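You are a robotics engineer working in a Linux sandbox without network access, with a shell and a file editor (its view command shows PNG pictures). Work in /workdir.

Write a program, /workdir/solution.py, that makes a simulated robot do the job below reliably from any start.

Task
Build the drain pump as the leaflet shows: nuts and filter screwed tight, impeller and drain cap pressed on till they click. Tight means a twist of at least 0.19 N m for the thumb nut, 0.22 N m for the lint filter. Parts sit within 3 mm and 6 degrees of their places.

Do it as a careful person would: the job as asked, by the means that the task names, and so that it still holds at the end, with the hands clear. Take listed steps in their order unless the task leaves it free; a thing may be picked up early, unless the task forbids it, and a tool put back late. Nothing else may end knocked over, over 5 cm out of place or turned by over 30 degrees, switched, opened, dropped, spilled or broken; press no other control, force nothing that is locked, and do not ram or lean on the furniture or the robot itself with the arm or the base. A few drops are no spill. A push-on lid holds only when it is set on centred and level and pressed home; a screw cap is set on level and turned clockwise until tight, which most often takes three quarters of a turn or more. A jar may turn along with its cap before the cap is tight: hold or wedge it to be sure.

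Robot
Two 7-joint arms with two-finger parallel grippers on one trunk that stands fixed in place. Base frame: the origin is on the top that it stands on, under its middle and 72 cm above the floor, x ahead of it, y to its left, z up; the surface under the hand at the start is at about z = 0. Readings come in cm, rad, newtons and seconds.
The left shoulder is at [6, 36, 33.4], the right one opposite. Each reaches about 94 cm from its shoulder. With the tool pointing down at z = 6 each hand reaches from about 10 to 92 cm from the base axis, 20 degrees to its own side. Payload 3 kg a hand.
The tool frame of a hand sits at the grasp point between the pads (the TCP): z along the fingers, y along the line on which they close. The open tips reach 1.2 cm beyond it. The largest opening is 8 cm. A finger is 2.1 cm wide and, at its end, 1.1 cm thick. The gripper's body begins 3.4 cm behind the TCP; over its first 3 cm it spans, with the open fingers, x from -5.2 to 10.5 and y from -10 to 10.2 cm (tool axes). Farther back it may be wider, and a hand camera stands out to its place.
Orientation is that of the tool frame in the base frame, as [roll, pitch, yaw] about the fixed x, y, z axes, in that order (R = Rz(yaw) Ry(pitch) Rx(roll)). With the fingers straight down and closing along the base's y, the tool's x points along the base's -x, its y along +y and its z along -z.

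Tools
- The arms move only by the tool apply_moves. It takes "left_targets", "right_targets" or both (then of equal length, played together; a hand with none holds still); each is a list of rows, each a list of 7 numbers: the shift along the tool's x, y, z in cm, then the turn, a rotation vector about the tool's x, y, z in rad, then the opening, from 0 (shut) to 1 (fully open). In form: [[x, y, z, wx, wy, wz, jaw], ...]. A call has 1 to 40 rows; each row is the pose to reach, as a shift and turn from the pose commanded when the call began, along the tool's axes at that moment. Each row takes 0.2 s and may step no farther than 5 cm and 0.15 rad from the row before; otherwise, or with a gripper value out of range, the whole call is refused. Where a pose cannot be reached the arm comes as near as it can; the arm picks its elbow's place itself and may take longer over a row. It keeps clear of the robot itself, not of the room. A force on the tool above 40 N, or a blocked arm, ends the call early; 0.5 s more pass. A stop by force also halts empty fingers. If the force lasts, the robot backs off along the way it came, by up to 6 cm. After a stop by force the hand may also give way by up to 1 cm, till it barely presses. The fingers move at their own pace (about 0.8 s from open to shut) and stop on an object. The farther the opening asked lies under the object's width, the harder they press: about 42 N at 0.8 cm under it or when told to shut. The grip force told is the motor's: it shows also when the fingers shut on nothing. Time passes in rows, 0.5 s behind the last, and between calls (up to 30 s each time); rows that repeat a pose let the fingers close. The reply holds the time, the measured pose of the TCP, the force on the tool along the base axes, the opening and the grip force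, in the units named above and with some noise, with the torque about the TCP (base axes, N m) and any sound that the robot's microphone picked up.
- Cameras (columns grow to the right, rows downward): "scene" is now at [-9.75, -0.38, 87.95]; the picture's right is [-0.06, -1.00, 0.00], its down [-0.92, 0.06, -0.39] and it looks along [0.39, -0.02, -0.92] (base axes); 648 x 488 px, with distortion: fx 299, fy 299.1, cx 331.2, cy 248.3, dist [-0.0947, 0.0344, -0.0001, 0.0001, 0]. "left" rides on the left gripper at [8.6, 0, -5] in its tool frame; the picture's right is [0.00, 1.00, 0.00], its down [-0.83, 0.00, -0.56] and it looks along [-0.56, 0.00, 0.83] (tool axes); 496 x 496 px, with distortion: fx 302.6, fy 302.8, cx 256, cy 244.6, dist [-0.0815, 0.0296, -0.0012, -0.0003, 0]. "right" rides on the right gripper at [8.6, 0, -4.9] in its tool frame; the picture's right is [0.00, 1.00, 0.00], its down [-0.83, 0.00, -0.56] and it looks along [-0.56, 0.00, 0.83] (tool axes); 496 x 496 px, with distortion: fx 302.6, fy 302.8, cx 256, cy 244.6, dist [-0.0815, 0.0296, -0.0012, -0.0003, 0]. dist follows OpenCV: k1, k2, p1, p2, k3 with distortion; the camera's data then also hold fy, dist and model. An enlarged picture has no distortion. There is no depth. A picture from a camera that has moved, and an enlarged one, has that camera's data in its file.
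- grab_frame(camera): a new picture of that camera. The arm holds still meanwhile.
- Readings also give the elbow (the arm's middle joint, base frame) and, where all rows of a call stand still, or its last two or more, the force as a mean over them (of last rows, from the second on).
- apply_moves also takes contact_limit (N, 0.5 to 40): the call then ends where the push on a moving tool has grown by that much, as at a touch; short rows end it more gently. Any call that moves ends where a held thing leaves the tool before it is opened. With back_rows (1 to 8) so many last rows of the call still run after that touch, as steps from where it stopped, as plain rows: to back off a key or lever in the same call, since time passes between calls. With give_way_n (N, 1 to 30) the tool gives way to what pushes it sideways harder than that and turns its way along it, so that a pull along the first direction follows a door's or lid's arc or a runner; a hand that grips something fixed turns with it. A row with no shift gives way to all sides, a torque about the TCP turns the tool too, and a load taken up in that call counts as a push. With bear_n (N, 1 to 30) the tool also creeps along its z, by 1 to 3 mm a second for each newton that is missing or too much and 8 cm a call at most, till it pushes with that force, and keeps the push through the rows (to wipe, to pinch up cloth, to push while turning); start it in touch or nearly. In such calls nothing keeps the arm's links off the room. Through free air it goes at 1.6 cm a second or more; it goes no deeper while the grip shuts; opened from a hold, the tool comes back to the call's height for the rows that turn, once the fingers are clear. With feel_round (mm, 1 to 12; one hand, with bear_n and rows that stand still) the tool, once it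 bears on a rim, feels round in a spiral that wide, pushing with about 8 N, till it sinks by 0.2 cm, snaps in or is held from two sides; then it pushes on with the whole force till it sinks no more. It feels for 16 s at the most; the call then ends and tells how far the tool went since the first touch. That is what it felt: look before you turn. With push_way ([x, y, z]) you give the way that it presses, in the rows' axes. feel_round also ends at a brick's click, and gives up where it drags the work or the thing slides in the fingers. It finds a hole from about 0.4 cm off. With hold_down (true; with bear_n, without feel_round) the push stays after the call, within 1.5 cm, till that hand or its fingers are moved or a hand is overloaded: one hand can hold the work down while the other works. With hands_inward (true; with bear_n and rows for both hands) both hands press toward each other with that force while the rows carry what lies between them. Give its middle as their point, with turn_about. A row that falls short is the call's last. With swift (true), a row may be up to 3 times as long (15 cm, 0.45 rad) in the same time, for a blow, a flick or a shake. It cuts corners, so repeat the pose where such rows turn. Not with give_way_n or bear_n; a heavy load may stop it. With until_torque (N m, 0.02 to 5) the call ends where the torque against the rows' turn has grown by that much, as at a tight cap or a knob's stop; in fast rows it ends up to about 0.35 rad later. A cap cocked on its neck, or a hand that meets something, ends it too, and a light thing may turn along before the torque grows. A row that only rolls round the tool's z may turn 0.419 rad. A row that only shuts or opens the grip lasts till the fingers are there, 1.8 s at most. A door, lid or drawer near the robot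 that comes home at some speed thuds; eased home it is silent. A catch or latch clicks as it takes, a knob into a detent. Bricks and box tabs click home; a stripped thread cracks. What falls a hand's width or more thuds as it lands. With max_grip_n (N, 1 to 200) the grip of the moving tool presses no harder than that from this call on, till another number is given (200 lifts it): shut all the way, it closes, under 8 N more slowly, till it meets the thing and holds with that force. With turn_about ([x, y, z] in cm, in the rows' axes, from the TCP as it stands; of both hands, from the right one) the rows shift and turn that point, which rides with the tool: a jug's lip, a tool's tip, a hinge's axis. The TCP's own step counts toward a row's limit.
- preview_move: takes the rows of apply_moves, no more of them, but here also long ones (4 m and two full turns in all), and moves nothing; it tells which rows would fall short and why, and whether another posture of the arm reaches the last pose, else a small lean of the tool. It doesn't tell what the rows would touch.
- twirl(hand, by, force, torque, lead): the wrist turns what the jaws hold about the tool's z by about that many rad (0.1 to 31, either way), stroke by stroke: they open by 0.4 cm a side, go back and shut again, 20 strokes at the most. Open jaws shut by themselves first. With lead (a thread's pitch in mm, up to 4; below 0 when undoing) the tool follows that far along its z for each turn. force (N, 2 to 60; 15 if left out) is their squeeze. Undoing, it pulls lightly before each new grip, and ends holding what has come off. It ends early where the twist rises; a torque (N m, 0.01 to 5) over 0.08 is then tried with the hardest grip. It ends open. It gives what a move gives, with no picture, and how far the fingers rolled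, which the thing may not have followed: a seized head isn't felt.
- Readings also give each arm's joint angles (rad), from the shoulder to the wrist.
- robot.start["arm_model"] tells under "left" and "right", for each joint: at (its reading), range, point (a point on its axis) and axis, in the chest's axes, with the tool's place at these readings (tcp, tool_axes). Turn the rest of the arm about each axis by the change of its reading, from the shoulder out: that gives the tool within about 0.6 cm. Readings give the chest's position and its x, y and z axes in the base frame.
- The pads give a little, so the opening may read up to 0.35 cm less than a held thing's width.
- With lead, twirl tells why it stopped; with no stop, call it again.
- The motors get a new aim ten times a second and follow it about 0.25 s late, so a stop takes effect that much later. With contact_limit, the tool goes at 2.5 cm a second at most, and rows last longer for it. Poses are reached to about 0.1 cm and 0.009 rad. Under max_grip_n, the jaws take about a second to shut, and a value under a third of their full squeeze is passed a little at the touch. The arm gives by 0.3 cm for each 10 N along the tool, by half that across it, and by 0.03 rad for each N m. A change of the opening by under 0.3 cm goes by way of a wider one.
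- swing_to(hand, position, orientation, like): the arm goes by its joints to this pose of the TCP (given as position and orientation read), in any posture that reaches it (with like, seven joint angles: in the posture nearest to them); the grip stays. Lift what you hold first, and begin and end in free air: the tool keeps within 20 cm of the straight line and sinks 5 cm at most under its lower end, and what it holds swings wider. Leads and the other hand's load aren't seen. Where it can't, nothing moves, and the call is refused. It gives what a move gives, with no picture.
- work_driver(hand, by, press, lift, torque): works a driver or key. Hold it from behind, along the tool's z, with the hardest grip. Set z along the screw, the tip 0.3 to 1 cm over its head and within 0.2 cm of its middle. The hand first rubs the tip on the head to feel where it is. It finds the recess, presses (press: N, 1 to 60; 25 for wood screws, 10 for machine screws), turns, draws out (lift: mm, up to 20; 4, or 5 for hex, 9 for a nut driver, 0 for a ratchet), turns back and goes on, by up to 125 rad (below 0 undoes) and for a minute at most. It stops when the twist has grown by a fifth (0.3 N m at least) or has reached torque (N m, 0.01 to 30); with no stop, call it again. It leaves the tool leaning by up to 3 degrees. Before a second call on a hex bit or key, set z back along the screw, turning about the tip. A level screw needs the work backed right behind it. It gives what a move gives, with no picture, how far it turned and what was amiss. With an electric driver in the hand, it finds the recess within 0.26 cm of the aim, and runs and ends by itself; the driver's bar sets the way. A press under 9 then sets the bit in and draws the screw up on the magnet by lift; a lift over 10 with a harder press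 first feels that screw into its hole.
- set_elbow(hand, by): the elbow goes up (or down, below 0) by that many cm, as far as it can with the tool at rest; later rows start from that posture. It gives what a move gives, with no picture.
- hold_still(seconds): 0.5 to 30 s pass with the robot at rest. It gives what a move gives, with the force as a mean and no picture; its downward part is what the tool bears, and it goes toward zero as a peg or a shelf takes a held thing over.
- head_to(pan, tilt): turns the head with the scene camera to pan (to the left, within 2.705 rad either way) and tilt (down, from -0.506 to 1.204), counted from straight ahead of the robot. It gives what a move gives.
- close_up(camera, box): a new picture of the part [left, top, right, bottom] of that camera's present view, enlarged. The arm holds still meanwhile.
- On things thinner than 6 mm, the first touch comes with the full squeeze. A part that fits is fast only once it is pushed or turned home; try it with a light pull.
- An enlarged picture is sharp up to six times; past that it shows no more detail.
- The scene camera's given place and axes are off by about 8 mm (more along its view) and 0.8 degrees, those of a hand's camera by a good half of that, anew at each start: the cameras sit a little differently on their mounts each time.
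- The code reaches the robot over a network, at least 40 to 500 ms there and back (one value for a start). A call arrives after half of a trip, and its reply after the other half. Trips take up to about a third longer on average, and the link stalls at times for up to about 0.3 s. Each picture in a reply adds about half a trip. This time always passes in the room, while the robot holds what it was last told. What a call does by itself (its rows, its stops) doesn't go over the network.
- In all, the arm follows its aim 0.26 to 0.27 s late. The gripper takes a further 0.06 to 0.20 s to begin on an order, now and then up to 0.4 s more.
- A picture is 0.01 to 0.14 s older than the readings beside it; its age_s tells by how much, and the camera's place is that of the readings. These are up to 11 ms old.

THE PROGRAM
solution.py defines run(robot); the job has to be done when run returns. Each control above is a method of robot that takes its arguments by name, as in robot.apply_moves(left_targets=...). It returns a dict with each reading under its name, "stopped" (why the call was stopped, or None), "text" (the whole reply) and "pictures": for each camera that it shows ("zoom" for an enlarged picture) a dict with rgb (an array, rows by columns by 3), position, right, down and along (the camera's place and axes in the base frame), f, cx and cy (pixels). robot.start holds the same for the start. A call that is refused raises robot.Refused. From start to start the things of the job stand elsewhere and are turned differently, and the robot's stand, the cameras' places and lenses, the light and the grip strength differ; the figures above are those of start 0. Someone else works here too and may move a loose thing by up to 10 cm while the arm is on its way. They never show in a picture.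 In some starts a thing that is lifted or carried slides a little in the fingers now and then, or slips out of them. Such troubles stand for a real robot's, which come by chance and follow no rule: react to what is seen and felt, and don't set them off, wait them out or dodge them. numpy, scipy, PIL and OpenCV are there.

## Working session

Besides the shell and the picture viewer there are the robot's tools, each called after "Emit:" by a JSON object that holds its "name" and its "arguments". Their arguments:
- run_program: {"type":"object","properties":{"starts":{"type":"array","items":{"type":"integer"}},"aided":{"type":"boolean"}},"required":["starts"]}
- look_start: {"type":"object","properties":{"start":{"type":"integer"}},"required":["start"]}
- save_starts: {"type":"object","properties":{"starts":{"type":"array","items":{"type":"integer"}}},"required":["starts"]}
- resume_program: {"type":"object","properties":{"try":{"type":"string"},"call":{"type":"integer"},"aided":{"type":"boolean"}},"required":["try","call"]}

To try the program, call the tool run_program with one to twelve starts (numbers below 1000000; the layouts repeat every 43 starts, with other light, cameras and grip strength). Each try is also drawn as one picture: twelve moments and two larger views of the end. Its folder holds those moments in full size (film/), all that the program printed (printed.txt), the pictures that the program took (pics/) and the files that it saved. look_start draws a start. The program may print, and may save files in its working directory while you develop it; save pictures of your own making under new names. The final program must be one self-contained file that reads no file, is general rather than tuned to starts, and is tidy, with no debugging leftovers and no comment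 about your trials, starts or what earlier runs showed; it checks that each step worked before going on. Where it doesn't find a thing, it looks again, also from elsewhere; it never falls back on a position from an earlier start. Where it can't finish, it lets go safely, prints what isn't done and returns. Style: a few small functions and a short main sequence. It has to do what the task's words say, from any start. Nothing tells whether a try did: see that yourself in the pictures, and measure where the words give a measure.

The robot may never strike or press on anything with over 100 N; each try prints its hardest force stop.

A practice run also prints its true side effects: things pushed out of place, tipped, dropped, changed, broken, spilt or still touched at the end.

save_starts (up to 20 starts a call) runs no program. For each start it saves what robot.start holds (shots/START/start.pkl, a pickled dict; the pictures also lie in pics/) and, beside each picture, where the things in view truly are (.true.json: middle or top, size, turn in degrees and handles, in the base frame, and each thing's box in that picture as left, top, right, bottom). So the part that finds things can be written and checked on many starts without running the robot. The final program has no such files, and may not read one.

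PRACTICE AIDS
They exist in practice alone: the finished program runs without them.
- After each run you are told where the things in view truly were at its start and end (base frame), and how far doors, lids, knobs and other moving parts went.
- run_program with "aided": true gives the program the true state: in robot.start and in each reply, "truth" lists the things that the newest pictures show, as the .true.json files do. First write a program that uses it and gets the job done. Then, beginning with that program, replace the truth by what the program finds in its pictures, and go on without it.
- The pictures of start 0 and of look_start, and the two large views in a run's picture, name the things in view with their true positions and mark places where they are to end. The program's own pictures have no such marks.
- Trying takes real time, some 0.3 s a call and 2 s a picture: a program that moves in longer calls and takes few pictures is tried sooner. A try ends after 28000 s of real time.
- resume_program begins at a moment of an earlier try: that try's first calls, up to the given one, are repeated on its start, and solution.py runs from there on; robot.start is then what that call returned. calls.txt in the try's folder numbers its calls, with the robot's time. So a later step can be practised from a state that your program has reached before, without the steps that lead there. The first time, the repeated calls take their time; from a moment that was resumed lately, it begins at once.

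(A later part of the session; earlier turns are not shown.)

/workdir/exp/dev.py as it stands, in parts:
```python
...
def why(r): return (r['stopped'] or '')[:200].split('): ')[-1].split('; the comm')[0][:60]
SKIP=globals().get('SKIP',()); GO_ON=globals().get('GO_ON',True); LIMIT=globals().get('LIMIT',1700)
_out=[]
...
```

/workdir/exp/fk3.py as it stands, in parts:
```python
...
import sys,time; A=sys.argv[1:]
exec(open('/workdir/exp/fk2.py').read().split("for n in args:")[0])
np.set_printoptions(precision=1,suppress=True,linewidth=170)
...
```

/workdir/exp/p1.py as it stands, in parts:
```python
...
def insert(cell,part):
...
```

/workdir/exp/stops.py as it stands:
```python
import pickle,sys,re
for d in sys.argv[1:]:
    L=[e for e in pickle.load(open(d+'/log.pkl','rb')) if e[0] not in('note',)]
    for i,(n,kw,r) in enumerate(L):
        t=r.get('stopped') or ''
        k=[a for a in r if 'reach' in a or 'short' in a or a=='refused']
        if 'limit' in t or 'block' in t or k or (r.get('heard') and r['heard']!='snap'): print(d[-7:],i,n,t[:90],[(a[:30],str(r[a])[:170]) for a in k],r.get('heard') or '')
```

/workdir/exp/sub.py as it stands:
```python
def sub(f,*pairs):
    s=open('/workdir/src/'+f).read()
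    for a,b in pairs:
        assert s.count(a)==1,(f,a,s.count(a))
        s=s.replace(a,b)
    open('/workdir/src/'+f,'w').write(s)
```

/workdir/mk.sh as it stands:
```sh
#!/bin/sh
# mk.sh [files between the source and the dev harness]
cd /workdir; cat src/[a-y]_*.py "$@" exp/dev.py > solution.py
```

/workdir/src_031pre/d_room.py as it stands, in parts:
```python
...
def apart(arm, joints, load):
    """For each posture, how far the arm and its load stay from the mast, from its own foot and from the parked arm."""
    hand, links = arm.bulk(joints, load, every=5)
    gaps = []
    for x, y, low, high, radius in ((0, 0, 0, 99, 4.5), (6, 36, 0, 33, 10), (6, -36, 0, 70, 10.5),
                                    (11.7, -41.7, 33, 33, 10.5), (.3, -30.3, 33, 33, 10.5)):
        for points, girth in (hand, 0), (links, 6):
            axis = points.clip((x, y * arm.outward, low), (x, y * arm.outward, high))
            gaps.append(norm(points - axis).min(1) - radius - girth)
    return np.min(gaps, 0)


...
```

```bash
cd /workdir && cat > /tmp/e.py <<'E'
import sys; sys.path.insert(0,'/workdir/exp')
from sub import sub
sub('d_room.py',
("""((0, 0, 0, 99, 4.5), (6, 36, 0, 33, 10), (6, -36, 0, 70, 10.5),
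                                    (11.7""","""((0, 0, 0, 16, 4.5), (-6, 0, 0, 99, 4.5), (6, 36, 0, 33, 10), (6, -36, 0, 70, 10.5),
                                    (11.7"""))
E
python3 /tmp/e.py; sed -i "s/globals().get('LIMIT',1700)/globals().get('LIMIT',2300)/" exp/dev.py
timeout 560 ./fk.sh "7 0" "10"
```

```text
      1 layout 7
      1 calls 432 clock 552.214777021184 real 65 cpu 64
      1  relays ['[ 46.   -40.     1.15] 0 -0.15', '[ 34.   -22.     4.54] 0 -0.15']
      1 layout 0
      1 calls 462 clock 574.2144628944457 real 81 cpu 143
      1  relays ['[48.  28.   0.4] 0 -0.15', '[46.  28.   0.9] 0 -0.15', '[ 32.   -14.     2.15] 0 -0.15', '[ 34.   -16.     2.27] 43 -0.15']
      1 layout 10
      1 Trying again: the left arm finds no way there
      1 FAILED search right nut
      1 FAILED search filter
      1 calls 394 clock 463.7022852952236 real 73 cpu 69
      1  relays ['[24.   0.   1.9] 0 -0.15', '[ 36.   -36.     5.01] 0 -0.15', '[ 40.   -36.     2.15] 0 -0.15', '[ 40.   -38.     1.95] 0 -0.15']
```

```bash
cd /workdir && grep -n "solution" exp/fake.py; grep -n -B6 -A3 "finds no way" /tmp/fk/out10.txt | cut -c1-200; ./mk.sh; rm -rf src_031pre; cp -r src src_032; (for i in $(seq 40); do top -b -n1 | head -12 | tail -6 >> /tmp/top.txt; sleep 20; done) > /dev/null 2>&1 &
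```

```text
4:G={}; exec(compile(open('solution.py').read(),'solution.py','exec'),G)
88-246    motor 1.00 [0. 0. 0.] 0.00  sits 1.00 [0.  0.  6.6] t0.0
89-246    RESULT housing True 0.00
90-246 # 246 left nut t 284.524461784345
91-249    far 1.00 [ 19.1 -28.8   1.2] 0
92-253    near 1.00 1.00 [ 19.1 -28.8   1.2] 0 left cross 60
93-256    gap 2.35 2.45 False
94:257 Trying again: the left arm finds no way there
95-262    set up [ 40.   -36.     2.15] 0 -0.15
96-268    refind 1.00 [ 30.5 -18.    1. ] 0.00
97-272    far 1.00 [ 40.  -36.    2.2] 0
```

Emit:
{"name": "run_program", "arguments": {"starts": [86,89,90,93,95,96,98,105]}}

```text
start 86: the program ran to its end; ended at 1833 s after 682 calls; force stops 0; side effects: none; picture: runs/032_start86/film.png
truly, at the start (base frame, cm): magnet rotor middle [13.2, 13.9, 3.5], turned 20.0 degrees; brass bearing middle [42.6, 31.7, 0.8], turned -57.0 degrees; shaft seal middle [14.2, -8.1, 1.0], turned -148.0 degrees; red housing seal middle [28.5, 23.5, 2.0], turned -90.0 degrees; pump housing middle [33.3, -14.0, 5.1], turned -90.0 degrees; green filter seal middle [35.9, 27.0, 2.0], turned -90.0 degrees; thumb nut middle [29.9, -25.1, 2.2], turned -75.0 degrees; thumb nut middle [23.1, -32.9, 1.2], turned -40.0 degrees; impeller middle [14.0, -1.7, 1.6], turned -77.0 degrees; lint filter middle [19.1, -24.0, 4.6], turned -49.0 degrees; drain cap middle [42.0, 0.6, 0.9], turned 94.0 degrees; pump leaflet middle [56.1, -6.4, 13.3], turned -93.0 degrees; pump motor middle [26.7, 2.0, 8.7], turned -90.0 degrees
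truly, at the end (base frame, cm): brass bearing middle [25.3, 1.9, 7.4], turned 8.0 degrees; red housing seal middle [25.3, 1.9, 7.4], turned -42.0 degrees; pump housing middle [25.5, 1.9, 11.6], turned -90.0 degrees; thumb nut middle [25.3, -2.7, 16.3], turned -66.0 degrees; thumb nut middle [25.3, 6.5, 16.3], turned -107.0 degrees; lint filter middle [25.2, 1.9, 15.5], turned -68.0 degrees; drain cap middle [21.9, -1.4, 11.9], turned -98.0 degrees
truly, parts that move: door lever turns from 0 (shut) to 40 (open) degrees: -0 at the start, -0 to -0 on the way, -0 at the end
72 Trying again: the rotor slipped out of the fingers
682 calls 682 clock 1832.3 real 2827 cpu 296

start 89: the program ran to its end; ended at 1424 s after 611 calls; force stops 0; side effects: none; picture: runs/032_start89/film.png
truly, at the start (base frame, cm): magnet rotor middle [41.1, -6.0, 4.5], turned 34.0 degrees; brass bearing middle [27.4, 13.2, 1.8], turned -174.0 degrees; shaft seal middle [40.8, 8.1, 1.5], turned 94.0 degrees; red housing seal middle [33.5, 23.5, 2.0], turned -90.0 degrees; pump housing middle [40.9, -18.5, 5.1], turned -94.0 degrees; green filter seal middle [40.9, 27.0, 2.0], turned -90.0 degrees; thumb nut middle [18.0, -16.1, 1.2], turned 120.0 degrees; thumb nut middle [31.2, -12.9, 2.2], turned -40.0 degrees; impeller middle [17.2, 14.6, 1.0], turned -148.0 degrees; lint filter middle [28.6, -34.2, 2.8], turned -13.0 degrees; drain cap middle [15.6, -4.3, 1.0], turned -169.0 degrees; pump leaflet middle [58.2, -11.7, 13.3], turned -90.0 degrees
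truly, at the end (base frame, cm): red housing seal middle [30.3, 1.9, 7.4], turned -145.0 degrees; pump housing middle [30.4, 2.0, 11.6], turned -86.0 degrees; thumb nut middle [29.9, 6.5, 16.3], turned -103.0 degrees; thumb nut middle [30.5, -2.7, 16.3], turned -38.0 degrees; lint filter middle [30.2, 1.9, 15.5], turned -49.0 degrees; drain cap middle [27.1, -1.6, 11.9], turned 135.0 degrees
truly, parts that move: door lever turns from 0 (shut) to 40 (open) degrees: -0 at the start, -0 to -0 on the way, -0 at the end
235 Trying again: the housing slipped out of the fingers
419 Trying again: stopped in row 2 (right hand): the force on the tool changed by as much as was asked; the commanded pose now lies on the row's line, as far along as the tool got
436 Trying again: stopped in row 2 (right hand): the force on the tool changed by as much as was asked; the commanded pose now lies on the row's line, as far along as the tool got
452 Trying again: stopped in row 2 (right hand): the force on the tool changed by as much as was asked; the commanded pose now lies on the row's line, as far along as the tool got
499 Trying again: the filter slipped out of the fingers
611 calls 611 clock 1424.3 real 2398 cpu 243

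start 90: the program ran to its end; ended at 1615 s after 613 calls; force stops 0; side effects: none; picture: runs/032_start90/film.png
truly, at the start (base frame, cm): magnet rotor middle [43.7, -10.9, 4.5], turned -11.0 degrees; brass bearing middle [18.9, -9.4, 1.2], turned 164.0 degrees; shaft seal middle [33.1, 33.5, 0.5], turned -79.0 degrees; red housing seal middle [33.5, 18.5, 2.0], turned -90.0 degrees; pump housing middle [37.0, -25.7, 5.1], turned 1.0 degrees; green filter seal middle [40.9, 22.0, 2.0], turned -90.0 degrees; thumb nut middle [17.4, -16.1, 1.2], turned -134.0 degrees; thumb nut middle [18.4, 8.0, 1.2], turned -80.0 degrees; impeller middle [19.0, 17.3, 1.6], turned 64.0 degrees; lint filter middle [27.2, -38.6, 3.6], turned -46.0 degrees; drain cap middle [27.3, -19.8, 2.0], turned -3.0 degrees; pump leaflet middle [56.9, -2.9, 13.3], turned -90.0 degrees; pump motor middle [31.7, -3.0, 8.7], turned -90.0 degrees; blue work board middle [32.5, -3.0, 1.0], turned -90.0 degrees
truly, at the end (base frame, cm): red housing seal middle [28.9, -2.4, 7.4], turned -5.0 degrees; pump housing middle [29.1, -2.4, 11.6], turned -88.0 degrees; green filter seal middle [28.9, -2.3, 15.3], turned -178.0 degrees; thumb nut middle [28.8, 2.2, 16.3], turned 31.0 degrees; thumb nut middle [29.1, -7.0, 16.3], turned -118.0 degrees; lint filter middle [28.9, -2.4, 15.6], turned 101.0 degrees; drain cap middle [25.7, -5.8, 11.9], turned -132.0 degrees
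truly, parts that move: door lever turns from 0 (shut) to 40 (open) degrees: -0 at the start, -0 to -0 on the way, -0 at the end
472 Trying again: the fingers have met something at the filter
613 calls 613 clock 1615.0 real 2677 cpu 250

start 93: the program ran to its end; ended at 2089 s after 813 calls; force stops 0; side effects: none; picture: runs/032_start93/film.png
truly, at the start (base frame, cm): magnet rotor middle [15.4, -15.1, 4.5], turned 58.0 degrees; brass bearing middle [16.3, 10.0, 1.8], turned 73.0 degrees; shaft seal middle [16.9, -0.9, 1.5], turned 173.0 degrees; red housing seal middle [28.5, 18.5, 2.0], turned -90.0 degrees; pump housing middle [31.3, -23.4, 5.1], turned -115.0 degrees; green filter seal middle [35.9, 22.0, 2.0], turned -90.0 degrees; thumb nut middle [13.1, 2.8, 1.2], turned 88.0 degrees; thumb nut middle [28.8, -37.1, 1.2], turned -28.0 degrees; impeller middle [19.9, 20.6, 2.0], turned -170.0 degrees; lint filter middle [21.4, -36.8, 3.6], turned -70.0 degrees; drain cap middle [35.3, -9.1, 2.0], turned 23.0 degrees; pump leaflet middle [55.7, -0.2, 13.3], turned -93.0 degrees
truly, at the end (base frame, cm): red housing seal middle [25.4, -3.0, 7.4], turned 7.0 degrees; pump housing middle [25.7, -3.1, 11.7], turned -90.0 degrees; green filter seal middle [35.9, 22.0, 2.0], turned -90.0 degrees; thumb nut middle [25.4, -7.6, 16.3], turned 37.0 degrees; thumb nut middle [44.4, -16.1, 1.7], turned 160.0 degrees; impeller middle [25.5, -3.0, 10.1], turned 147.0 degrees; lint filter middle [21.4, -36.8, 3.6], turned -70.0 degrees; drain cap middle [35.3, -9.1, 2.0], turned 22.0 degrees
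truly, parts that move: door lever turns from 0 (shut) to 40 (open) degrees: -0 at the start, -0 to -0 on the way, -0 at the end
145 Trying again: the shaft seal slipped out of the fingers
313 Trying again: the housing slipped out of the fingers
407 Trying again: the left nut slipped out of the fingers
706 FAILED the left nut is nowhere to be seen
771 Trying again: the left arm finds no way there
773 Trying again: the left arm finds no way there
775 Trying again: the left arm finds no way there
777 Trying again: the left arm finds no way there
779 Trying again: the left arm finds no way there
781 Trying again: the left arm finds no way there
783 Trying again: the left arm finds no way there
785 Trying again: the left arm finds no way there
785 FAILED the green seal cannot be fitted
785 Trying again: the left arm finds no way there
787 Trying again: the left arm finds no way there
789 Trying again: the left arm finds no way there
791 Trying again: the left arm finds no way there
793 Trying again: the left arm finds no way there
795 Trying again: the left arm finds no way there
797 Trying again: the left arm finds no way there
799 Trying again: the left arm finds no way there
799 FAILED the filter cannot be fitted
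799 Trying again: the left arm finds no way there
801 Trying again: the left arm finds no way there
803 Trying again: the left arm finds no way there
805 Trying again: the left arm finds no way there
807 Trying again: the left arm finds no way there
809 Trying again: the left arm finds no way there
811 Trying again: the left arm finds no way there
813 Trying again: the left arm finds no way there
813 FAILED the drain cap cannot be fitted
813 Traceback (most recent call last):
  File "solution.py", line 1654, in run
    try: _run(lg)
         ~~~~^^^^
  File "solution.py", line 1593, in run
    cell.park()
    ~~~~~~~~~^^
  File "solution.py", line 825, in park
    self.travel(self.arm, self.arm.chain(PARKED[None])[0])
    ~~~~~~~~~~~^^^^^^^^^^^^^^^^^^^^^^^^^^^^^^^^^^^^^^^^^^^
  File "solution.py", line 801, in travel
    raise Trouble(f"the {arm.side} arm finds no way there")
<run_path>.Trouble: the left arm finds no way there

813 calls 813 clock 2088.5 real 3015 cpu 687

start 95: the program ran to its end; ended at 1761 s after 623 calls; force stops 0; side effects: none; picture: runs/032_start95/film.png
truly, at the start (base frame, cm): magnet rotor middle [46.0, 24.4, 3.5], turned -64.0 degrees; brass bearing middle [44.5, -12.0, 1.8], turned -62.0 degrees; shaft seal middle [15.9, 11.5, 0.5], turned 28.0 degrees; red housing seal middle [33.5, 13.5, 2.0], turned -90.0 degrees; pump housing middle [38.3, -24.0, 5.1], turned -90.0 degrees; green filter seal middle [40.9, 17.0, 2.0], turned -90.0 degrees; thumb nut middle [15.4, -14.3, 1.2], turned -44.0 degrees; thumb nut middle [12.7, -17.3, 1.3], turned 18.0 degrees; impeller middle [49.5, 17.2, 1.0], turned -110.0 degrees; lint filter middle [24.7, -38.3, 4.6], turned 145.0 degrees; drain cap middle [24.9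, -25.7, 2.0], turned -165.0 degrees; pump leaflet middle [57.5, -8.0, 13.3], turned -90.0 degrees; pump motor middle [31.7, -8.0, 8.7], turned -90.0 degrees; blue work board middle [32.5, -8.0, 1.0], turned -90.0 degrees
truly, at the end (base frame, cm): red housing seal middle [30.2, -7.9, 7.4], turned -140.0 degrees; pump housing middle [30.5, -7.9, 11.6], turned -93.0 degrees; green filter seal middle [30.2, -7.9, 15.3], turned -140.0 degrees; thumb nut middle [30.4, -3.3, 16.3], turned -93.0 degrees; thumb nut middle [30.1, -12.5, 16.3], turned 124.0 degrees; lint filter middle [30.2, -7.9, 15.5], turned 131.0 degrees; drain cap middle [26.8, -11.0, 11.9], turned 76.0 degrees
truly, parts that move: door lever turns from 0 (shut) to 40 (open) degrees: -0 at the start, -0 to -0 on the way, -0 at the end
128 Trying again: the shaft seal is not where it was just seen
623 calls 623 clock 1761.2 real 3021 cpu 252

start 96: the program ran to its end; ended at 2300 s after 1128 calls; force stops 0; side effects: pump housing is still touched; picture: runs/032_start96/film.png
truly, at the start (base frame, cm): magnet rotor middle [43.2, 16.5, 3.5], turned -95.0 degrees; brass bearing middle [44.2, -2.9, 1.8], turned -81.0 degrees; shaft seal middle [34.9, -3.6, 1.5], turned -171.0 degrees; red housing seal middle [33.5, 3.5, 2.0], turned -90.0 degrees; pump housing middle [38.0, -36.8, 5.1], turned 86.0 degrees; green filter seal middle [40.9, 7.0, 2.0], turned -90.0 degrees; thumb nut middle [19.1, -28.8, 1.2], turned 130.0 degrees; impeller middle [17.8, -2.6, 1.0], turned -180.0 degrees; drain cap middle [40.3, -50.4, 1.0], turned 51.0 degrees; pump leaflet middle [59.3, -24.5, 13.3], turned -88.0 degrees; pump motor middle [31.7, -18.0, 8.7], turned -90.0 degrees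; blue work board middle [32.5, -18.0, 1.0], turned -90.0 degrees
truly, at the end (base frame, cm): magnet rotor middle [30.4, -18.1, 6.7], turned -117.0 degrees; brass bearing middle [30.5, -18.1, 7.4], turned -152.0 degrees; red housing seal middle [30.5, -18.0, 7.4], turned -139.0 degrees; pump housing middle [35.7, -36.2, 5.1], turned 87.0 degrees; green filter seal middle [40.9, 7.0, 2.0], turned -90.0 degrees; thumb nut middle [22.3, -52.5, 1.2], turned -22.0 degrees; thumb nut middle [19.1, -28.8, 1.2], turned 130.0 degrees; impeller middle [30.4, -18.1, 10.1], turned 117.0 degrees; lint filter middle [16.2, -43.4, 3.6], turned 111.0 degrees; drain cap middle [40.3, -50.4, 1.0], turned 51.0 degrees; pump motor middle [31.7, -18.0, 8.7], turned -90.0 degrees; blue work board middle [32.5, -18.0, 1.0], turned -90.0 degrees; pump leaflet middle [59.3, -24.5, 13.3], turned -88.0 degrees
truly, parts that move: door lever turns from 0 (shut) to 40 (open) degrees: -0 at the start, -0 to -0 on the way, -0 at the end
376 Trying again: the housing does not stand up
491 Trying again: the housing does not stand up
609 Trying again: the housing does not stand up
726 Trying again: the housing does not stand up
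851 Trying again: the housing does not stand up
971 Trying again: the housing does not stand up
1091 Trying again: the housing does not stand up
1128 ions)
           ~~~~~~~~~^^^^^^^^^^^^^^^^^^^^^^^^^^^^^^^^^^^^^^^^^^
  File "solution.py", line 345, in play
    return self.read(self.robot.apply_moves(**{self.side + "_targets": [[*row, self.opening / 8] for row in rows]}, **options))
                     ~~~~~~~~~~~~~~~~~~~~~~^^^^^^^^^^^^^^^^^^^^^^^^^^^^^^^^^^^^^^^^^^^^^^^^^^^^^^^^^^^^^^^^^^^^^^^^^^^^^^^^^^^
  File "solution.py", line 1610, in call
    if s.clock>LIMIT: raise TimeoutError
                      ^^^^^^^^^^^^^^^^^^
TimeoutError

1128 calls 1128 clock 2300.4 real 3494 cpu 984

start 98: the program ran to its end; ended at 2300 s after 975 calls; force stops 1, the hardest at 40 N; side effects: none; picture: runs/032_start98/film.png
truly, at the start (base frame, cm): magnet rotor middle [18.2, 8.9, 3.5], turned -33.0 degrees; brass bearing middle [18.4, 32.4, 1.4], turned 87.0 degrees; shaft seal middle [54.5, 35.3, 0.5], turned -102.0 degrees; red housing seal middle [33.5, 33.5, 2.0], turned -90.0 degrees; pump housing middle [37.8, -5.5, 5.1], turned 139.0 degrees; green filter seal middle [40.9, 37.0, 2.0], turned -90.0 degrees; thumb nut middle [25.5, -6.5, 2.2], turned 46.0 degrees; thumb nut middle [18.8, 14.8, 1.2], turned -5.0 degrees; impeller middle [27.9, 41.1, 2.0], turned 63.0 degrees; lint filter middle [39.7, -17.7, 4.6], turned 78.0 degrees; drain cap middle [15.8, -11.1, 1.0], turned 3.0 degrees; pump leaflet middle [60.4, 6.3, 13.3], turned -93.0 degrees; pump motor middle [31.7, 12.0, 8.7], turned -90.0 degrees; blue work board middle [32.5, 12.0, 1.0], turned -90.0 degrees
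truly, at the end (base frame, cm): brass bearing middle [18.4, 32.4, 1.4], turned 87.0 degrees; shaft seal middle [30.3, 12.0, 7.6], turned -103.0 degrees; red housing seal middle [30.4, 12.0, 7.4], turned -60.0 degrees; pump housing middle [30.4, 12.2, 11.7], turned -12.0 degrees; green filter seal middle [30.4, 12.0, 15.3], turned -120.0 degrees; thumb nut middle [25.8, 12.9, 16.3], turned 27.0 degrees; thumb nut middle [34.9, 11.1, 16.3], turned 114.0 degrees; impeller middle [30.3, 12.0, 10.1], turned -11.0 degrees; lint filter middle [30.4, 12.0, 15.5], turned 179.0 degrees; drain cap middle [26.0, -7.9, 2.0], turned 59.0 degrees; pump motor middle [30.6, 13.2, 8.7], turned -11.0 degrees; blue work board middle [32.5, 12.0, 1.0], turned -90.0 degrees; pump leaflet middle [60.4, 6.3, 13.3], turned -93.0 degrees
241 FAILED the bearing is nowhere to be seen
283 Trying again: the shaft seal is not on the pump
425 FAILED the shaft seal is nowhere to be seen
748 Trying again: the filter slipped out of the fingers
823 Trying again: the motor is not to be seen
837 Trying again: the motor is not to be seen
851 Trying again: the motor is not to be seen
865 Trying again: the motor is not to be seen
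879 Trying again: the motor is not to be seen
893 Trying again: the motor is not to be seen
907 Trying again: the motor is not to be seen
907 FAILED the filter cannot be fitted
924 Trying again: the pump is not where it was
943 Trying again: the motor is not to be seen
957 Trying again: the motor is not to be seen
971 Trying again: the motor is not to be seen
975 view = look_from(cell, arm, cell.motor[:3, 3] + 7 * UP, 26, 19, yaw)
  File "solution.py", line 899, in look_from
    return cell.cameras[arm].look(point, radius)
           ~~~~~~~~~~~~~~~~~~~~~~^^^^^^^^^^^^^^^
  File "solution.py", line 485, in look
    reply = self.robot.close_up(camera=self.name, box=np.r_[middle - half, middle + half].astype(int).tolist())
  File "solution.py", line 1610, in call
    if s.clock>LIMIT: raise TimeoutError
                      ^^^^^^^^^^^^^^^^^^
TimeoutError

975 calls 975 clock 2300.4 real 3374 cpu 540

start 105: the program ran to its end; ended at 2214 s after 858 calls; force stops 1, the hardest at 40 N; side effects: none; picture: runs/032_start105/film.png
truly, at the start (base frame, cm): magnet rotor middle [15.3, 18.3, 3.5], turned 161.0 degrees; brass bearing middle [45.1, 44.2, 1.0], turned 104.0 degrees; shaft seal middle [23.0, 15.8, 1.5], turned 103.0 degrees; red housing seal middle [33.5, 33.5, 2.0], turned -90.0 degrees; pump housing middle [35.8, -7.5, 5.1], turned 103.0 degrees; green filter seal middle [40.9, 37.0, 2.0], turned -90.0 degrees; thumb nut middle [14.5, -16.5, 1.2], turned 13.0 degrees; thumb nut middle [17.9, 6.3, 1.2], turned -45.0 degrees; impeller middle [25.7, 24.3, 2.0], turned 113.0 degrees; lint filter middle [39.3, -23.6, 2.8], turned 175.0 degrees; drain cap middle [16.1, -0.6, 1.0], turned 134.0 degrees; pump leaflet middle [61.6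, 17.0, 13.3], turned -90.0 degrees; pump motor middle [31.7, 12.0, 8.7], turned -90.0 degrees; blue work board middle [32.5, 12.0, 1.0], turned -90.0 degrees
truly, at the end (base frame, cm): brass bearing middle [30.0, 11.4, 7.4], turned -87.0 degrees; red housing seal middle [30.0, 11.3, 7.4], turned -135.0 degrees; pump housing middle [30.3, 11.4, 11.7], turned -88.0 degrees; green filter seal middle [30.1, 11.3, 15.3], turned -86.0 degrees; thumb nut middle [29.8, 16.0, 16.3], turned 75.0 degrees; thumb nut middle [30.3, 6.8, 16.3], turned 29.0 degrees; lint filter middle [30.0, 11.4, 15.5], turned 62.0 degrees; drain cap middle [26.8, 8.0, 11.9], turned 125.0 degrees
420 Trying again: the left nut does not stand up
806 Trying again: the drain cap is not where it was just seen
858 calls 858 clock 2213.6 real 3747 cpu 458
```

```bash
cd /workdir; grep -c python /tmp/top.txt; head -8 /tmp/top.txt; for r in 86 89 90 95 105; do echo == $r; grep -h "RESULT" runs/032_start$r/out.txt | awk '{$1="";$2="";printf "%s;",$0}'; echo; done; python3 exp/stops.py runs/032_* | cut -c1-200 | head -70
```

```text
106
  PID USER      PR  NI    VIRT    RES    SHR S  %CPU  %MEM     TIME+ COMMAND
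  883 root      20   0   31016  14992   5540 S   4.9   0.4   1:47.54 python3.13
    1 root      10 -10   67644  13032   9816 S   0.0   0.3   0:46.28 process_a+
    2 root      20   0       0      0      0 S   0.0   0.0   0:00.00 kthreadd
    3 root      20   0       0      0      0 S   0.0   0.0   0:00.00 pool_work+
    4 root       0 -20       0      0      0 I   0.0   0.0   0:00.00 kworker/R+
  PID USER      PR  NI    VIRT    RES    SHR S  %CPU  %MEM     TIME+ COMMAND
 2790 agent     20   0  386976  94528  50208 R  81.9   2.3   0:00.83 python3.13
== 86
  rotor True 0.08;  bearing True 0.03;  shaft seal True 0.02;  impeller True 0.08;  red seal True 0.00;  housing True -0.01;  left nut True 0.09;  right nut True 0.03;  green seal True -0.03;  filter True 0.03;  drain cap True 0.06;
== 89
  rotor True 0.07;  bearing True 0.05;  shaft seal True 0.04;  impeller True 0.10;  red seal True 0.01;  housing True -0.01;  left nut True 0.01;  right nut True 0.01;  green seal True -0.05;  filter True 0.01;  drain cap True 0.03;
== 90
  rotor True 0.04;  bearing True 0.04;  shaft seal True 0.01;  impeller True 0.07;  red seal True 0.03;  housing True 0.07;  left nut True 0.02;  right nut True -0.02;  green seal True 0.03;  filter True 0.17;  drain cap True 0.02;
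== 95
  rotor True 0.05;  bearing True 0.04;  shaft seal True 0.07;  impeller True 0.09;  red seal True 0.07;  housing True 0.07;  left nut True 0.02;  right nut True 0.02;  green seal True 0.02;  filter True 0.05;  drain cap True 0.06;
== 105
  rotor True 0.10;  bearing True 0.06;  shaft seal True 0.10;  impeller True 0.08;  red seal True 0.05;  housing True -0.01;  left nut True 0.07;  right nut True 0.05;  green seal True 0.01;  filter True 0.03;  drain cap True 0.03;
tart105 374 apply_moves stopped in row 1 (left hand): the force on the tool passed its limit at 40 N (the readings [] 
tart105 645 swing_to  [('refused', 'it found no way there; nothing moved')] 
tart105 646 swing_to  [('refused', 'it found no way there; nothing moved')] 
tart105 647 swing_to  [('refused', 'it found no way there; nothing moved')] 
start86 72 swing_to stopped (right hand): the held thing left the tool; the commanded pose is now the measured [] thud
start89 501 apply_moves  [('left hand out of reach, approa', 'row 3 (row 3: the arm would meet the other arm; short by 0.5 cm and 0.0 rad)')] 
start93 145 swing_to stopped (right hand): the held thing left the tool; the commanded pose is now the measured [] thud
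start93 406 swing_to  [] thud
start95 525 swing_to  [('refused', 'it found no way there; nothing moved')] 
start95 526 swing_to  [('refused', 'it found no way there; nothing moved')] 
start98 803 apply_moves stopped in row 6 (right hand): the force on the tool passed its limit at 40 N (the reading [] 
```

```bash
cd /workdir && cat runs/032_start89/out.txt | cut -c1-170 | sed -n '1,400p' | awk '$1>=200' | head -230
```

```text
200    near 0.78 0.86 [33.45 23.51  2.05] 0 right final -20
205    gap 5.6 5.8 False
206 # 206 red seal held t 337.6
210    held 0.94 [ 0.06 -0.01 -0.12] [ 1.8  -0.64  0.  ]
211    motor 0.61 [ 0.02  0.01 -0.  ] -0.15  
213    held 0.93 [ 0.01  0.01 -0.09] [ 1.72 -0.68 -0.  ]
214    motor 0.60 [0.01 0.02 0.  ] -0.18  
217    down 2.86 [-0.08  0.04  9.06] t0.1
219 # 219 red seal in t 354.2
223    motor 0.61 [0.02 0.01 0.  ] -0.16  sits 0.81 [ 0.01 -0.    6.21] t0.3
223    RESULT red seal True 0.01
223 # 223 housing t 357.1
227    far 0.68 [ 40.71 -18.54   5.13] 0
230    near 0.64 0.65 [ 40.72 -18.53   5.13] 0 right final -94
234    gap 5.76 5.8 False
235 Trying again: the housing slipped out of the fingers
241    refind 0.76 [30.49  2.04  1.07] -0.09
248    candidate 0.66 [ 40.67 -19.37   5.13] 0
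255    far 0.66 [ 40.71 -19.18   5.13] 0
259    near 0.68 0.70 [ 40.72 -19.18   5.13] 0 left final 87
264    gap 5.78 5.8 False
265 # 265 housing held t 445.1
269    held 0.68 [0.04 0.01 0.02] [-0.02 -0.14  0.03]
270    motor 0.61 [0.   0.07 0.  ] -0.19  
272    held 0.67 [-0.   -0.03 -0.01] [-0.05  0.1  -0.02]
273    motor 0.62 [0.01 0.06 0.  ] -0.15  
280    down 1.42 [0.05 0.05 8.02] t0.2
281    felt 0.02 [-0.02  0.13  6.62] t0.5 it sank and bears again, or is held from two sides
281 # 281 housing in t 473.1
285    motor 0.62 [0.   0.07 0.  ] -0.29  sits 0.63 [-0.01  0.06  6.59] t0.1
285    RESULT housing True -0.01
285 # 285 left nut t 475.5
288    far 0.67 [ 18.   -16.03   1.2 ] 0
292    near 0.65 0.65 [ 17.99 -16.05   1.2 ] 0 left final 80
296    gap 2.36 2.45 False
297 # 297 left nut held t 496.8
301    held 0.79 [ 0.05  0.   -0.07] [ 0.15  0.29 -0.  ]
302    motor 0.58 [-0.05  0.07 -0.  ] -0.27  
304    held 0.80 [ 0.02  0.03 -0.03] [ 0.18 -0.05  0.  ]
305    motor 0.57 [-0.03  0.07 -0.  ] -0.39  
312    down 0.69 [ 0.    4.58 14.79] t0.4
312 # 312 left nut in t 513.8
313    twirl 18.11 12.008 5 3.76 None 
314    twirl 17.82 12.008 5 3.76 None 
315    twirl 17.61 12.008 6 3.76 None 
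316    twirl 17.46 5.742 6 3.73 None the twist at the wrist rose to the torque asked for
320    motor 0.62 [-0.07  0.18 -0.  ] 0.54  sits 0.73 [ 0.02  4.52 14.11] t0.2
320    RESULT left nut True 0.01
320 # 320 right nut t 709.4
323    far 0.67 [ 31.19 -12.81   2.27] 0
327    near 0.66 0.73 [ 31.19 -12.79   2.27] 0 left final -60
333    gap 2.34 2.45 False
334 # 334 right nut held t 733.3
338    held 0.80 [-0.01 -0.07 -0.02] [0.14 0.21 0.  ]
339    motor 0.59 [ 0.09 -0.07  0.  ] 0.52  
341    held 0.86 [ 0.03  0.01 -0.03] [0.32 0.06 0.  ]
342    motor 0.58 [ 0.1  -0.08  0.01] 0.48  
349    down 0.59 [ 0.11 -4.77 14.69] t0.2
349 # 349 right nut in t 750.0
350    twirl 17.94 12.008 5 3.77 None 
351    twirl 17.79 12.008 5 3.77 None 
352    twirl 17.60 12.008 5 3.77 None 
353    twirl 17.56 2.723 4 3.77 None the twist at the wrist rose to the torque asked for
357    motor 0.59 [ 0.03 -0.12 -0.  ] 0.27  sits 0.70 [ 0.05 -4.61 14.11] t0.2
357    RESULT right nut True 0.01
369    nudge 17.81 q7 -1.25 [-0.1, -1.2, 1.5] [-0.06, 0.01, 0.23] None 
370    nudge 17.81 q7 -1.29 [-1.2, 4.4, 4.1] [0.03, -0.02, 0.27] None 
373 # 373 green seal t 953.5
376    far 0.90 [40.91 27.12  2.04] 0
380    near 0.73 0.93 [40.91 27.12  2.04] 0 left final 170
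385    gap 5.59 5.8 False
386 # 386 green seal held t 973.1
390    held 0.95 [ 0.12  0.   -0.18] [-4.    0.78  0.  ]
391    motor 0.60 [-0.03 -0.   -0.  ] 0.28  guide 0.62 [-0.01 -0.    6.6 ] 
393    held 0.93 [-0.02  0.    0.02] [-3.95  0.81 -0.  ]
394    motor 0.55 [-0.03 -0.01 -0.  ] 0.24  guide 0.61 [-0.01  0.    6.6 ] 
401    down 0.22 [ 0.03 -0.07 14.31] t0.4
401 # 401 green seal in t 991.7
405    motor 0.59 [-0.03 -0.   -0.  ] 0.36  sits 0.73 [ 0.09 -0.09 14.05] t0.4
405    RESULT green seal True -0.05
405 # 405 filter t 994.5
414    far 0.62 [ 28.68 -34.12   2.9 ] 74
418    near 0.60 0.48 [ 28.68 -34.12   2.93] 75 right cross 75
419 Trying again: stopped in row 2 (right hand): the force on the tool changed by as much as was asked; the commanded pose now lies on the row's line, as far along as the
426    refind 0.70 [30.43  2.08  1.07] 0.63
431    far 0.64 [ 28.26 -33.99   2.84] 76
435    near 0.63 0.58 [ 28.25 -33.99   2.87] 76 right cross 72
436 Trying again: stopped in row 2 (right hand): the force on the tool changed by as much as was asked; the commanded pose now lies on the row's line, as far along as the
442    refind 0.70 [30.45  2.06  1.07] 0.58
447    far 0.64 [ 28.28 -33.98   2.84] 76
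451    near 0.58 0.52 [ 28.27 -33.98   2.84] 76 right cross 72
452 Trying again: stopped in row 2 (right hand): the force on the tool changed by as much as was asked; the commanded pose now lies on the row's line, as far along as the
458    refind 0.69 [30.47  2.06  1.07] 0.60
472    far 0.60 [ 28.21 -33.97   2.57] 76
475    near 0.58 0.62 [ 28.25 -33.81   2.74] 77 left cross 73
479    gap 5.61 5.8 False
484    set up [ 35.95 -19.92   4.15] 67 -0.10
490    far 0.67 [ 35.48 -20.28   3.74] 73
493    near 0.64 0.58 [ 35.49 -20.26   3.79] 73 left cross 44
497    gap 5.64 5.8 False
499 Trying again: the filter slipped out of the fingers
505    refind 0.68 [30.41  2.19  1.07] 0.41
511    candidate 0.67 [ 36.34 -19.69   4.67] 0
518    far 0.68 [ 36.46 -19.53   4.66] 0
522    near 0.69 0.68 [ 36.45 -19.53   4.66] 0 left final 135
526    gap 1.26 1.25 False
527 # 527 filter held t 1261.3
531    held? 0.62 0.70
531    held 0.70 [-0.08  0.04  0.39] [-0.17  0.04  0.47]
532    motor 0.54 [-0.   -0.03  0.  ] 0.30  guide 0.59 [-0.01  0.    6.6 ] 
534    held 0.68 [ 0.03  0.04 -0.01] [ 0.    0.01 -0.13]
535    motor 0.52 [ 0.01 -0.02  0.  ] 0.28  guide 0.60 [-0.01  0.    6.6 ] 
542    down 1.05 [-0.01  0.04 11.88] t0.1
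542 # 542 filter in t 1286.2
544    roll 19.73 q7 -2.54 [5.9, -5.2, 2.8] [0.06, 0.03, 0.03] None 
545    roll 19.71 q7 -3.34 [4.9, -7.6, 2.9] [0.08, 0.12, 0.03] None 
548    gap 1.24
549    roll 19.27 q7 -3.22 [1.0, -7.8, 5.7] [0.16, 0.17, -0.02] None 
553    gap 1.26
554    roll 18.84 q7 -3.09 [0.8, -8.4, 4.9] [0.2, 0.3, -0.01] None 
558    gap 1.25
559    roll 18.49 q7 -2.96 [0.0, 0.2, 0.4] [0.12, 0.06, 0.0] None the torque grew by the amount asked
560    nudge 18.49 q7 -2.99 [-0.8, 0.1, 3.7] [0.0, 0.0, 0.15] None 
561    nudge 18.49 q7 -3.02 [0.0, -0.6, 0.3] [-0.01, 0.05, 0.24] None 
562    nudge 18.49 q7 -3.06 [-1.4, 0.3, 0.5] [-0.03, -0.02, 0.42] None 
566    motor 0.55 [-0.2  -0.14 -0.  ] 3.42  sits 0.66 [-0.03  0.01 10.84] t0.1
566    RESULT filter True 0.01
566 # 566 drain cap t 1334.8
569    far 0.72 [15.61 -4.22  1.  ] 0
572    near 0.66 0.56 [15.6  -4.25  1.  ] 0 left final 90
576    gap 1.72 1.8 False
577 # 577 drain cap held t 1368.9
581    held 0.77 [ 0.2  -0.07 -0.28] [-0.34 -1.09  0.  ]
582    motor 0.53 [-0.04 -0.03 -0.01] 3.48  guide 0.70 [-0.    0.01  6.6 ] 
584    held 0.74 [ 0.03 -0.01 -0.02] [-0.21 -0.31  0.  ]
585    motor 0.50 [-0.04 -0.02 -0.01] 3.49  guide 0.72 [-0.    0.01  6.6 ] 
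592    down 1.07 [-3.44 -3.27 11.  ] t0.0
593    felt 0.30 [-3.32 -3.3  10.23] t0.2 it sank and bears again, or is held from two sides
593 # 593 drain cap in t 1393.2
594    press 6 12.76 [-0.4, 2.7, 6.6] None 
595    press 12 12.64 [-0.2, 4.7, 11.1] snap 
600    motor 0.52 [-0.06 -0.05 -0.  ] 3.74  sits 0.86 [-3.24 -3.22 10.31] t0.6
606    motor 0.54 [-0.   -0.   -0.01] 3.67  sits 0.70 [-3.34 -3.28  9.98] t0.4
606    RESULT drain cap True 0.03
611 calls 611 clock 1424.3 real 2398 cpu 243
```

```bash
cd /workdir && cat runs/032_start98/out.txt | cut -c1-150 | awk '($1>=60 && $1<=300)' | head -120; echo ......; cat runs/032_start98/out.txt | cut -c1-170 | awk '($1>=730 && $1<=830)'
```

```text
62    near 0.72 0.74 [18.18  8.86  3.49] 0 right final -130
66    gap 0.69 0.74 False
67 # 67 rotor held t 130.5
71    held 0.86 [-0.03 -0.02  0.07] [-0.63  0.7   0.  ]
72    motor 0.55 [ 0.02 -0.11 -0.  ] -0.17  
74    held 0.74 [-0.01  0.02  0.03] [ 0.05  0.5  -0.  ]
75    motor 0.59 [ 0.02 -0.11 -0.01] -0.26  
81    down 1.45 [ 0.08 -0.12  3.64] t0.1
81 # 81 rotor in t 148.4
85    motor 0.61 [ 0.05 -0.11 -0.  ] -0.47  sits 0.71 [ 0.   -0.03  2.21] t0.3
85    RESULT rotor True 0.01
85 # 85 bearing t 150.6
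89    far 0.46 [18.86 31.83  2.26] 88
93    far 0.28 [17.89 32.3   1.76] 20
99    candidate 0.39 [17.61 32.33  1.8 ] 11
99    candidate 0.68 [17.98 32.26  2.35] 90
107    far 0.47 [18.86 31.87  2.27] 88
111    far 0.38 [18.37 32.1   2.28] 90
121    candidate 0.32 [17.61 32.33  1.82] 10
121    candidate 0.60 [17.98 32.27  2.33] 90
125    far 0.45 [18.94 31.77  2.34] 89
129    far 0.38 [18.39 32.11  2.28] 90
140    candidate 0.30 [17.57 32.33  0.83] 10
140    candidate 0.45 [18.58 32.    2.34] 88
142    candidate 0.29 [18.  32.3  1.8] 8
142    candidate 0.52 [18.52 32.14  2.34] 88
170    candidate 0.17 [ 32.9 -57.1   0.8] 0
170    candidate 0.14 [ 29.06 -57.08   0.8 ] 0
170    candidate 0.38 [ 30.39 -59.18   1.29] 55
170    candidate 0.32 [ 31.68 -59.19   1.29] 56
177    candidate 0.40 [18.85 32.81  0.8 ] 0
177    candidate 0.46 [19.03 34.21  2.37] 87
180    far 0.53 [18.63 32.62  2.09] 88
183    far 0.43 [18.59 32.8   2.22] 88
241 FAILED the bearing is nowhere to be seen
241 # 241 shaft seal t 477.1
249    far 0.77 [54.5  35.45  0.45] 0
253    near 0.77 0.83 [54.51 35.44  0.46] 0 left final 140
256    gap 2.1 2.2 False
257 # 257 shaft seal held t 511.0
262    held 0.82 [-0.02 -0.   -0.11] [2.16 0.14 0.  ]
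263    motor 0.49 [-0.03  0.13  0.  ] -0.16  guide 0.67 [ 0.03 -0.05  2.2 ] 
265    held 0.77 [-0.01  0.   -0.06] [0.37 0.09 0.  ]
266    motor 0.54 [-0.03  0.11  0.01] -0.01  guide 0.63 [ 0.03 -0.04  2.2 ] 
273    down 1.43 [0.01 0.08 8.64] t0.1
273 # 273 shaft seal in t 530.8
277    motor 0.52 [-0.02  0.1   0.  ] 0.16  sits 0.61 [0.08 0.69 7.17] t1.2
283    motor 0.56 [-0.01 -0.01 -0.  ] 0.21  sits 0.44 [-0.11 -0.33  7.1 ] t1.1
283 Trying again: the shaft seal is not on the pump
288    refind 0.70 [30.47 12.12  1.02] 0.14
......
732    down 0.11 [-0.07  0.03 14.2 ] t0.3
732 # 732 green seal in t 1682.0
736    motor 0.50 [-0.03  0.02 -0.  ] -2.78  sits 0.75 [-0.06 -0.01 13.99] t0.2
736    RESULT green seal True -0.11
736 # 736 filter t 1684.2
739    far 0.60 [ 39.7  -17.75   4.59] 0
743    near 0.55 0.69 [ 39.72 -17.79   4.59] 0 right final -102
747    gap 1.25 1.25 False
748 Trying again: the filter slipped out of the fingers
753    refind 0.63 [30.31 11.86  0.99] -2.62
760    candidate 0.61 [ 39.82 -17.95   4.59] 0
765    far 0.62 [ 39.84 -17.93   4.59] 0
769    near 0.62 0.68 [ 39.85 -17.92   4.59] 0 right final -102
772    gap 1.23 1.25 False
773 # 773 filter held t 1755.0
777    held? 0.61 0.62
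777    held 0.61 [-0.06  0.02  0.06] [ 0.06 -0.22  0.03]
778    motor 0.47 [-0.01 -0.01 -0.  ] -2.74  guide 0.44 [-0.02  0.    6.6 ] 
780    held 0.67 [-0.03 -0.05  0.08] [-0.29  0.24 -0.16]
781    motor 0.43 [ 0.   -0.01 -0.  ] -2.73  guide 0.48 [-0.02  0.    6.6 ] 
784    down 1.00 [ 0.01 -0.01 11.82] t0.2
784 # 784 filter in t 1775.4
786    roll 19.37 q7 1.76 [-0.8, 5.8, 0.3] [0.04, -0.01, -0.02] None 
789    gap 1.23
790    roll 18.99 q7 1.63 [-2.3, 5.3, 3.9] [-0.1, 0.02, -0.02] None 
793    gap 1.22
794    roll 18.65 q7 1.51 [2.6, 2.1, 5.6] [-0.1, 0.08, 0.04] None 
798    gap 1.2
799    roll 18.30 q7 1.38 [4.5, -0.5, 4.0] [-0.04, 0.06, -0.02] None 
800    roll 18.28 q7 1.77 [4.6, -3.7, 5.1] [0.01, 0.06, 0.0] None 
804    gap 1.24
805    roll 18.37 q7 1.13 [0.9, 1.4, -0.5] [0.06, 0.03, 0.0] None the torque grew by the amount asked
806    nudge 18.37 q7 1.15 [0.9, 0.4, 1.2] [-0.08, -0.17, 0.19] None 
807    nudge 18.37 q7 1.19 [0.6, 3.7, 1.3] [-0.14, 0.17, 0.34] None 
811    motor 0.19 [ 0.03  0.07 -0.  ] -2.38     refind 0.35 [30.34 11.93  0.99] -4.61
814    refind 0.35 [30.34 11.93  0.99] -4.61
817    refind 0.32 [30.41 11.96  0.99] -3.53
817    refind 0.32 [30.41 11.96  0.99] -3.35
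820    refind 0.35 [30.4  11.94  0.99] -2.58
820    refind 0.35 [30.39 11.94  0.99] -2.48
823    refind 0.36 [30.35 12.02  0.99] -2.48
823    refind 0.36 [30.35 12.02  0.99] -2.43
823 Trying again: the motor is not to be seen
828    refind 0.35 [30.35 11.97  0.99] -3.93
828    refind 0.35 [30.34 11.96  0.99] -2.43
```

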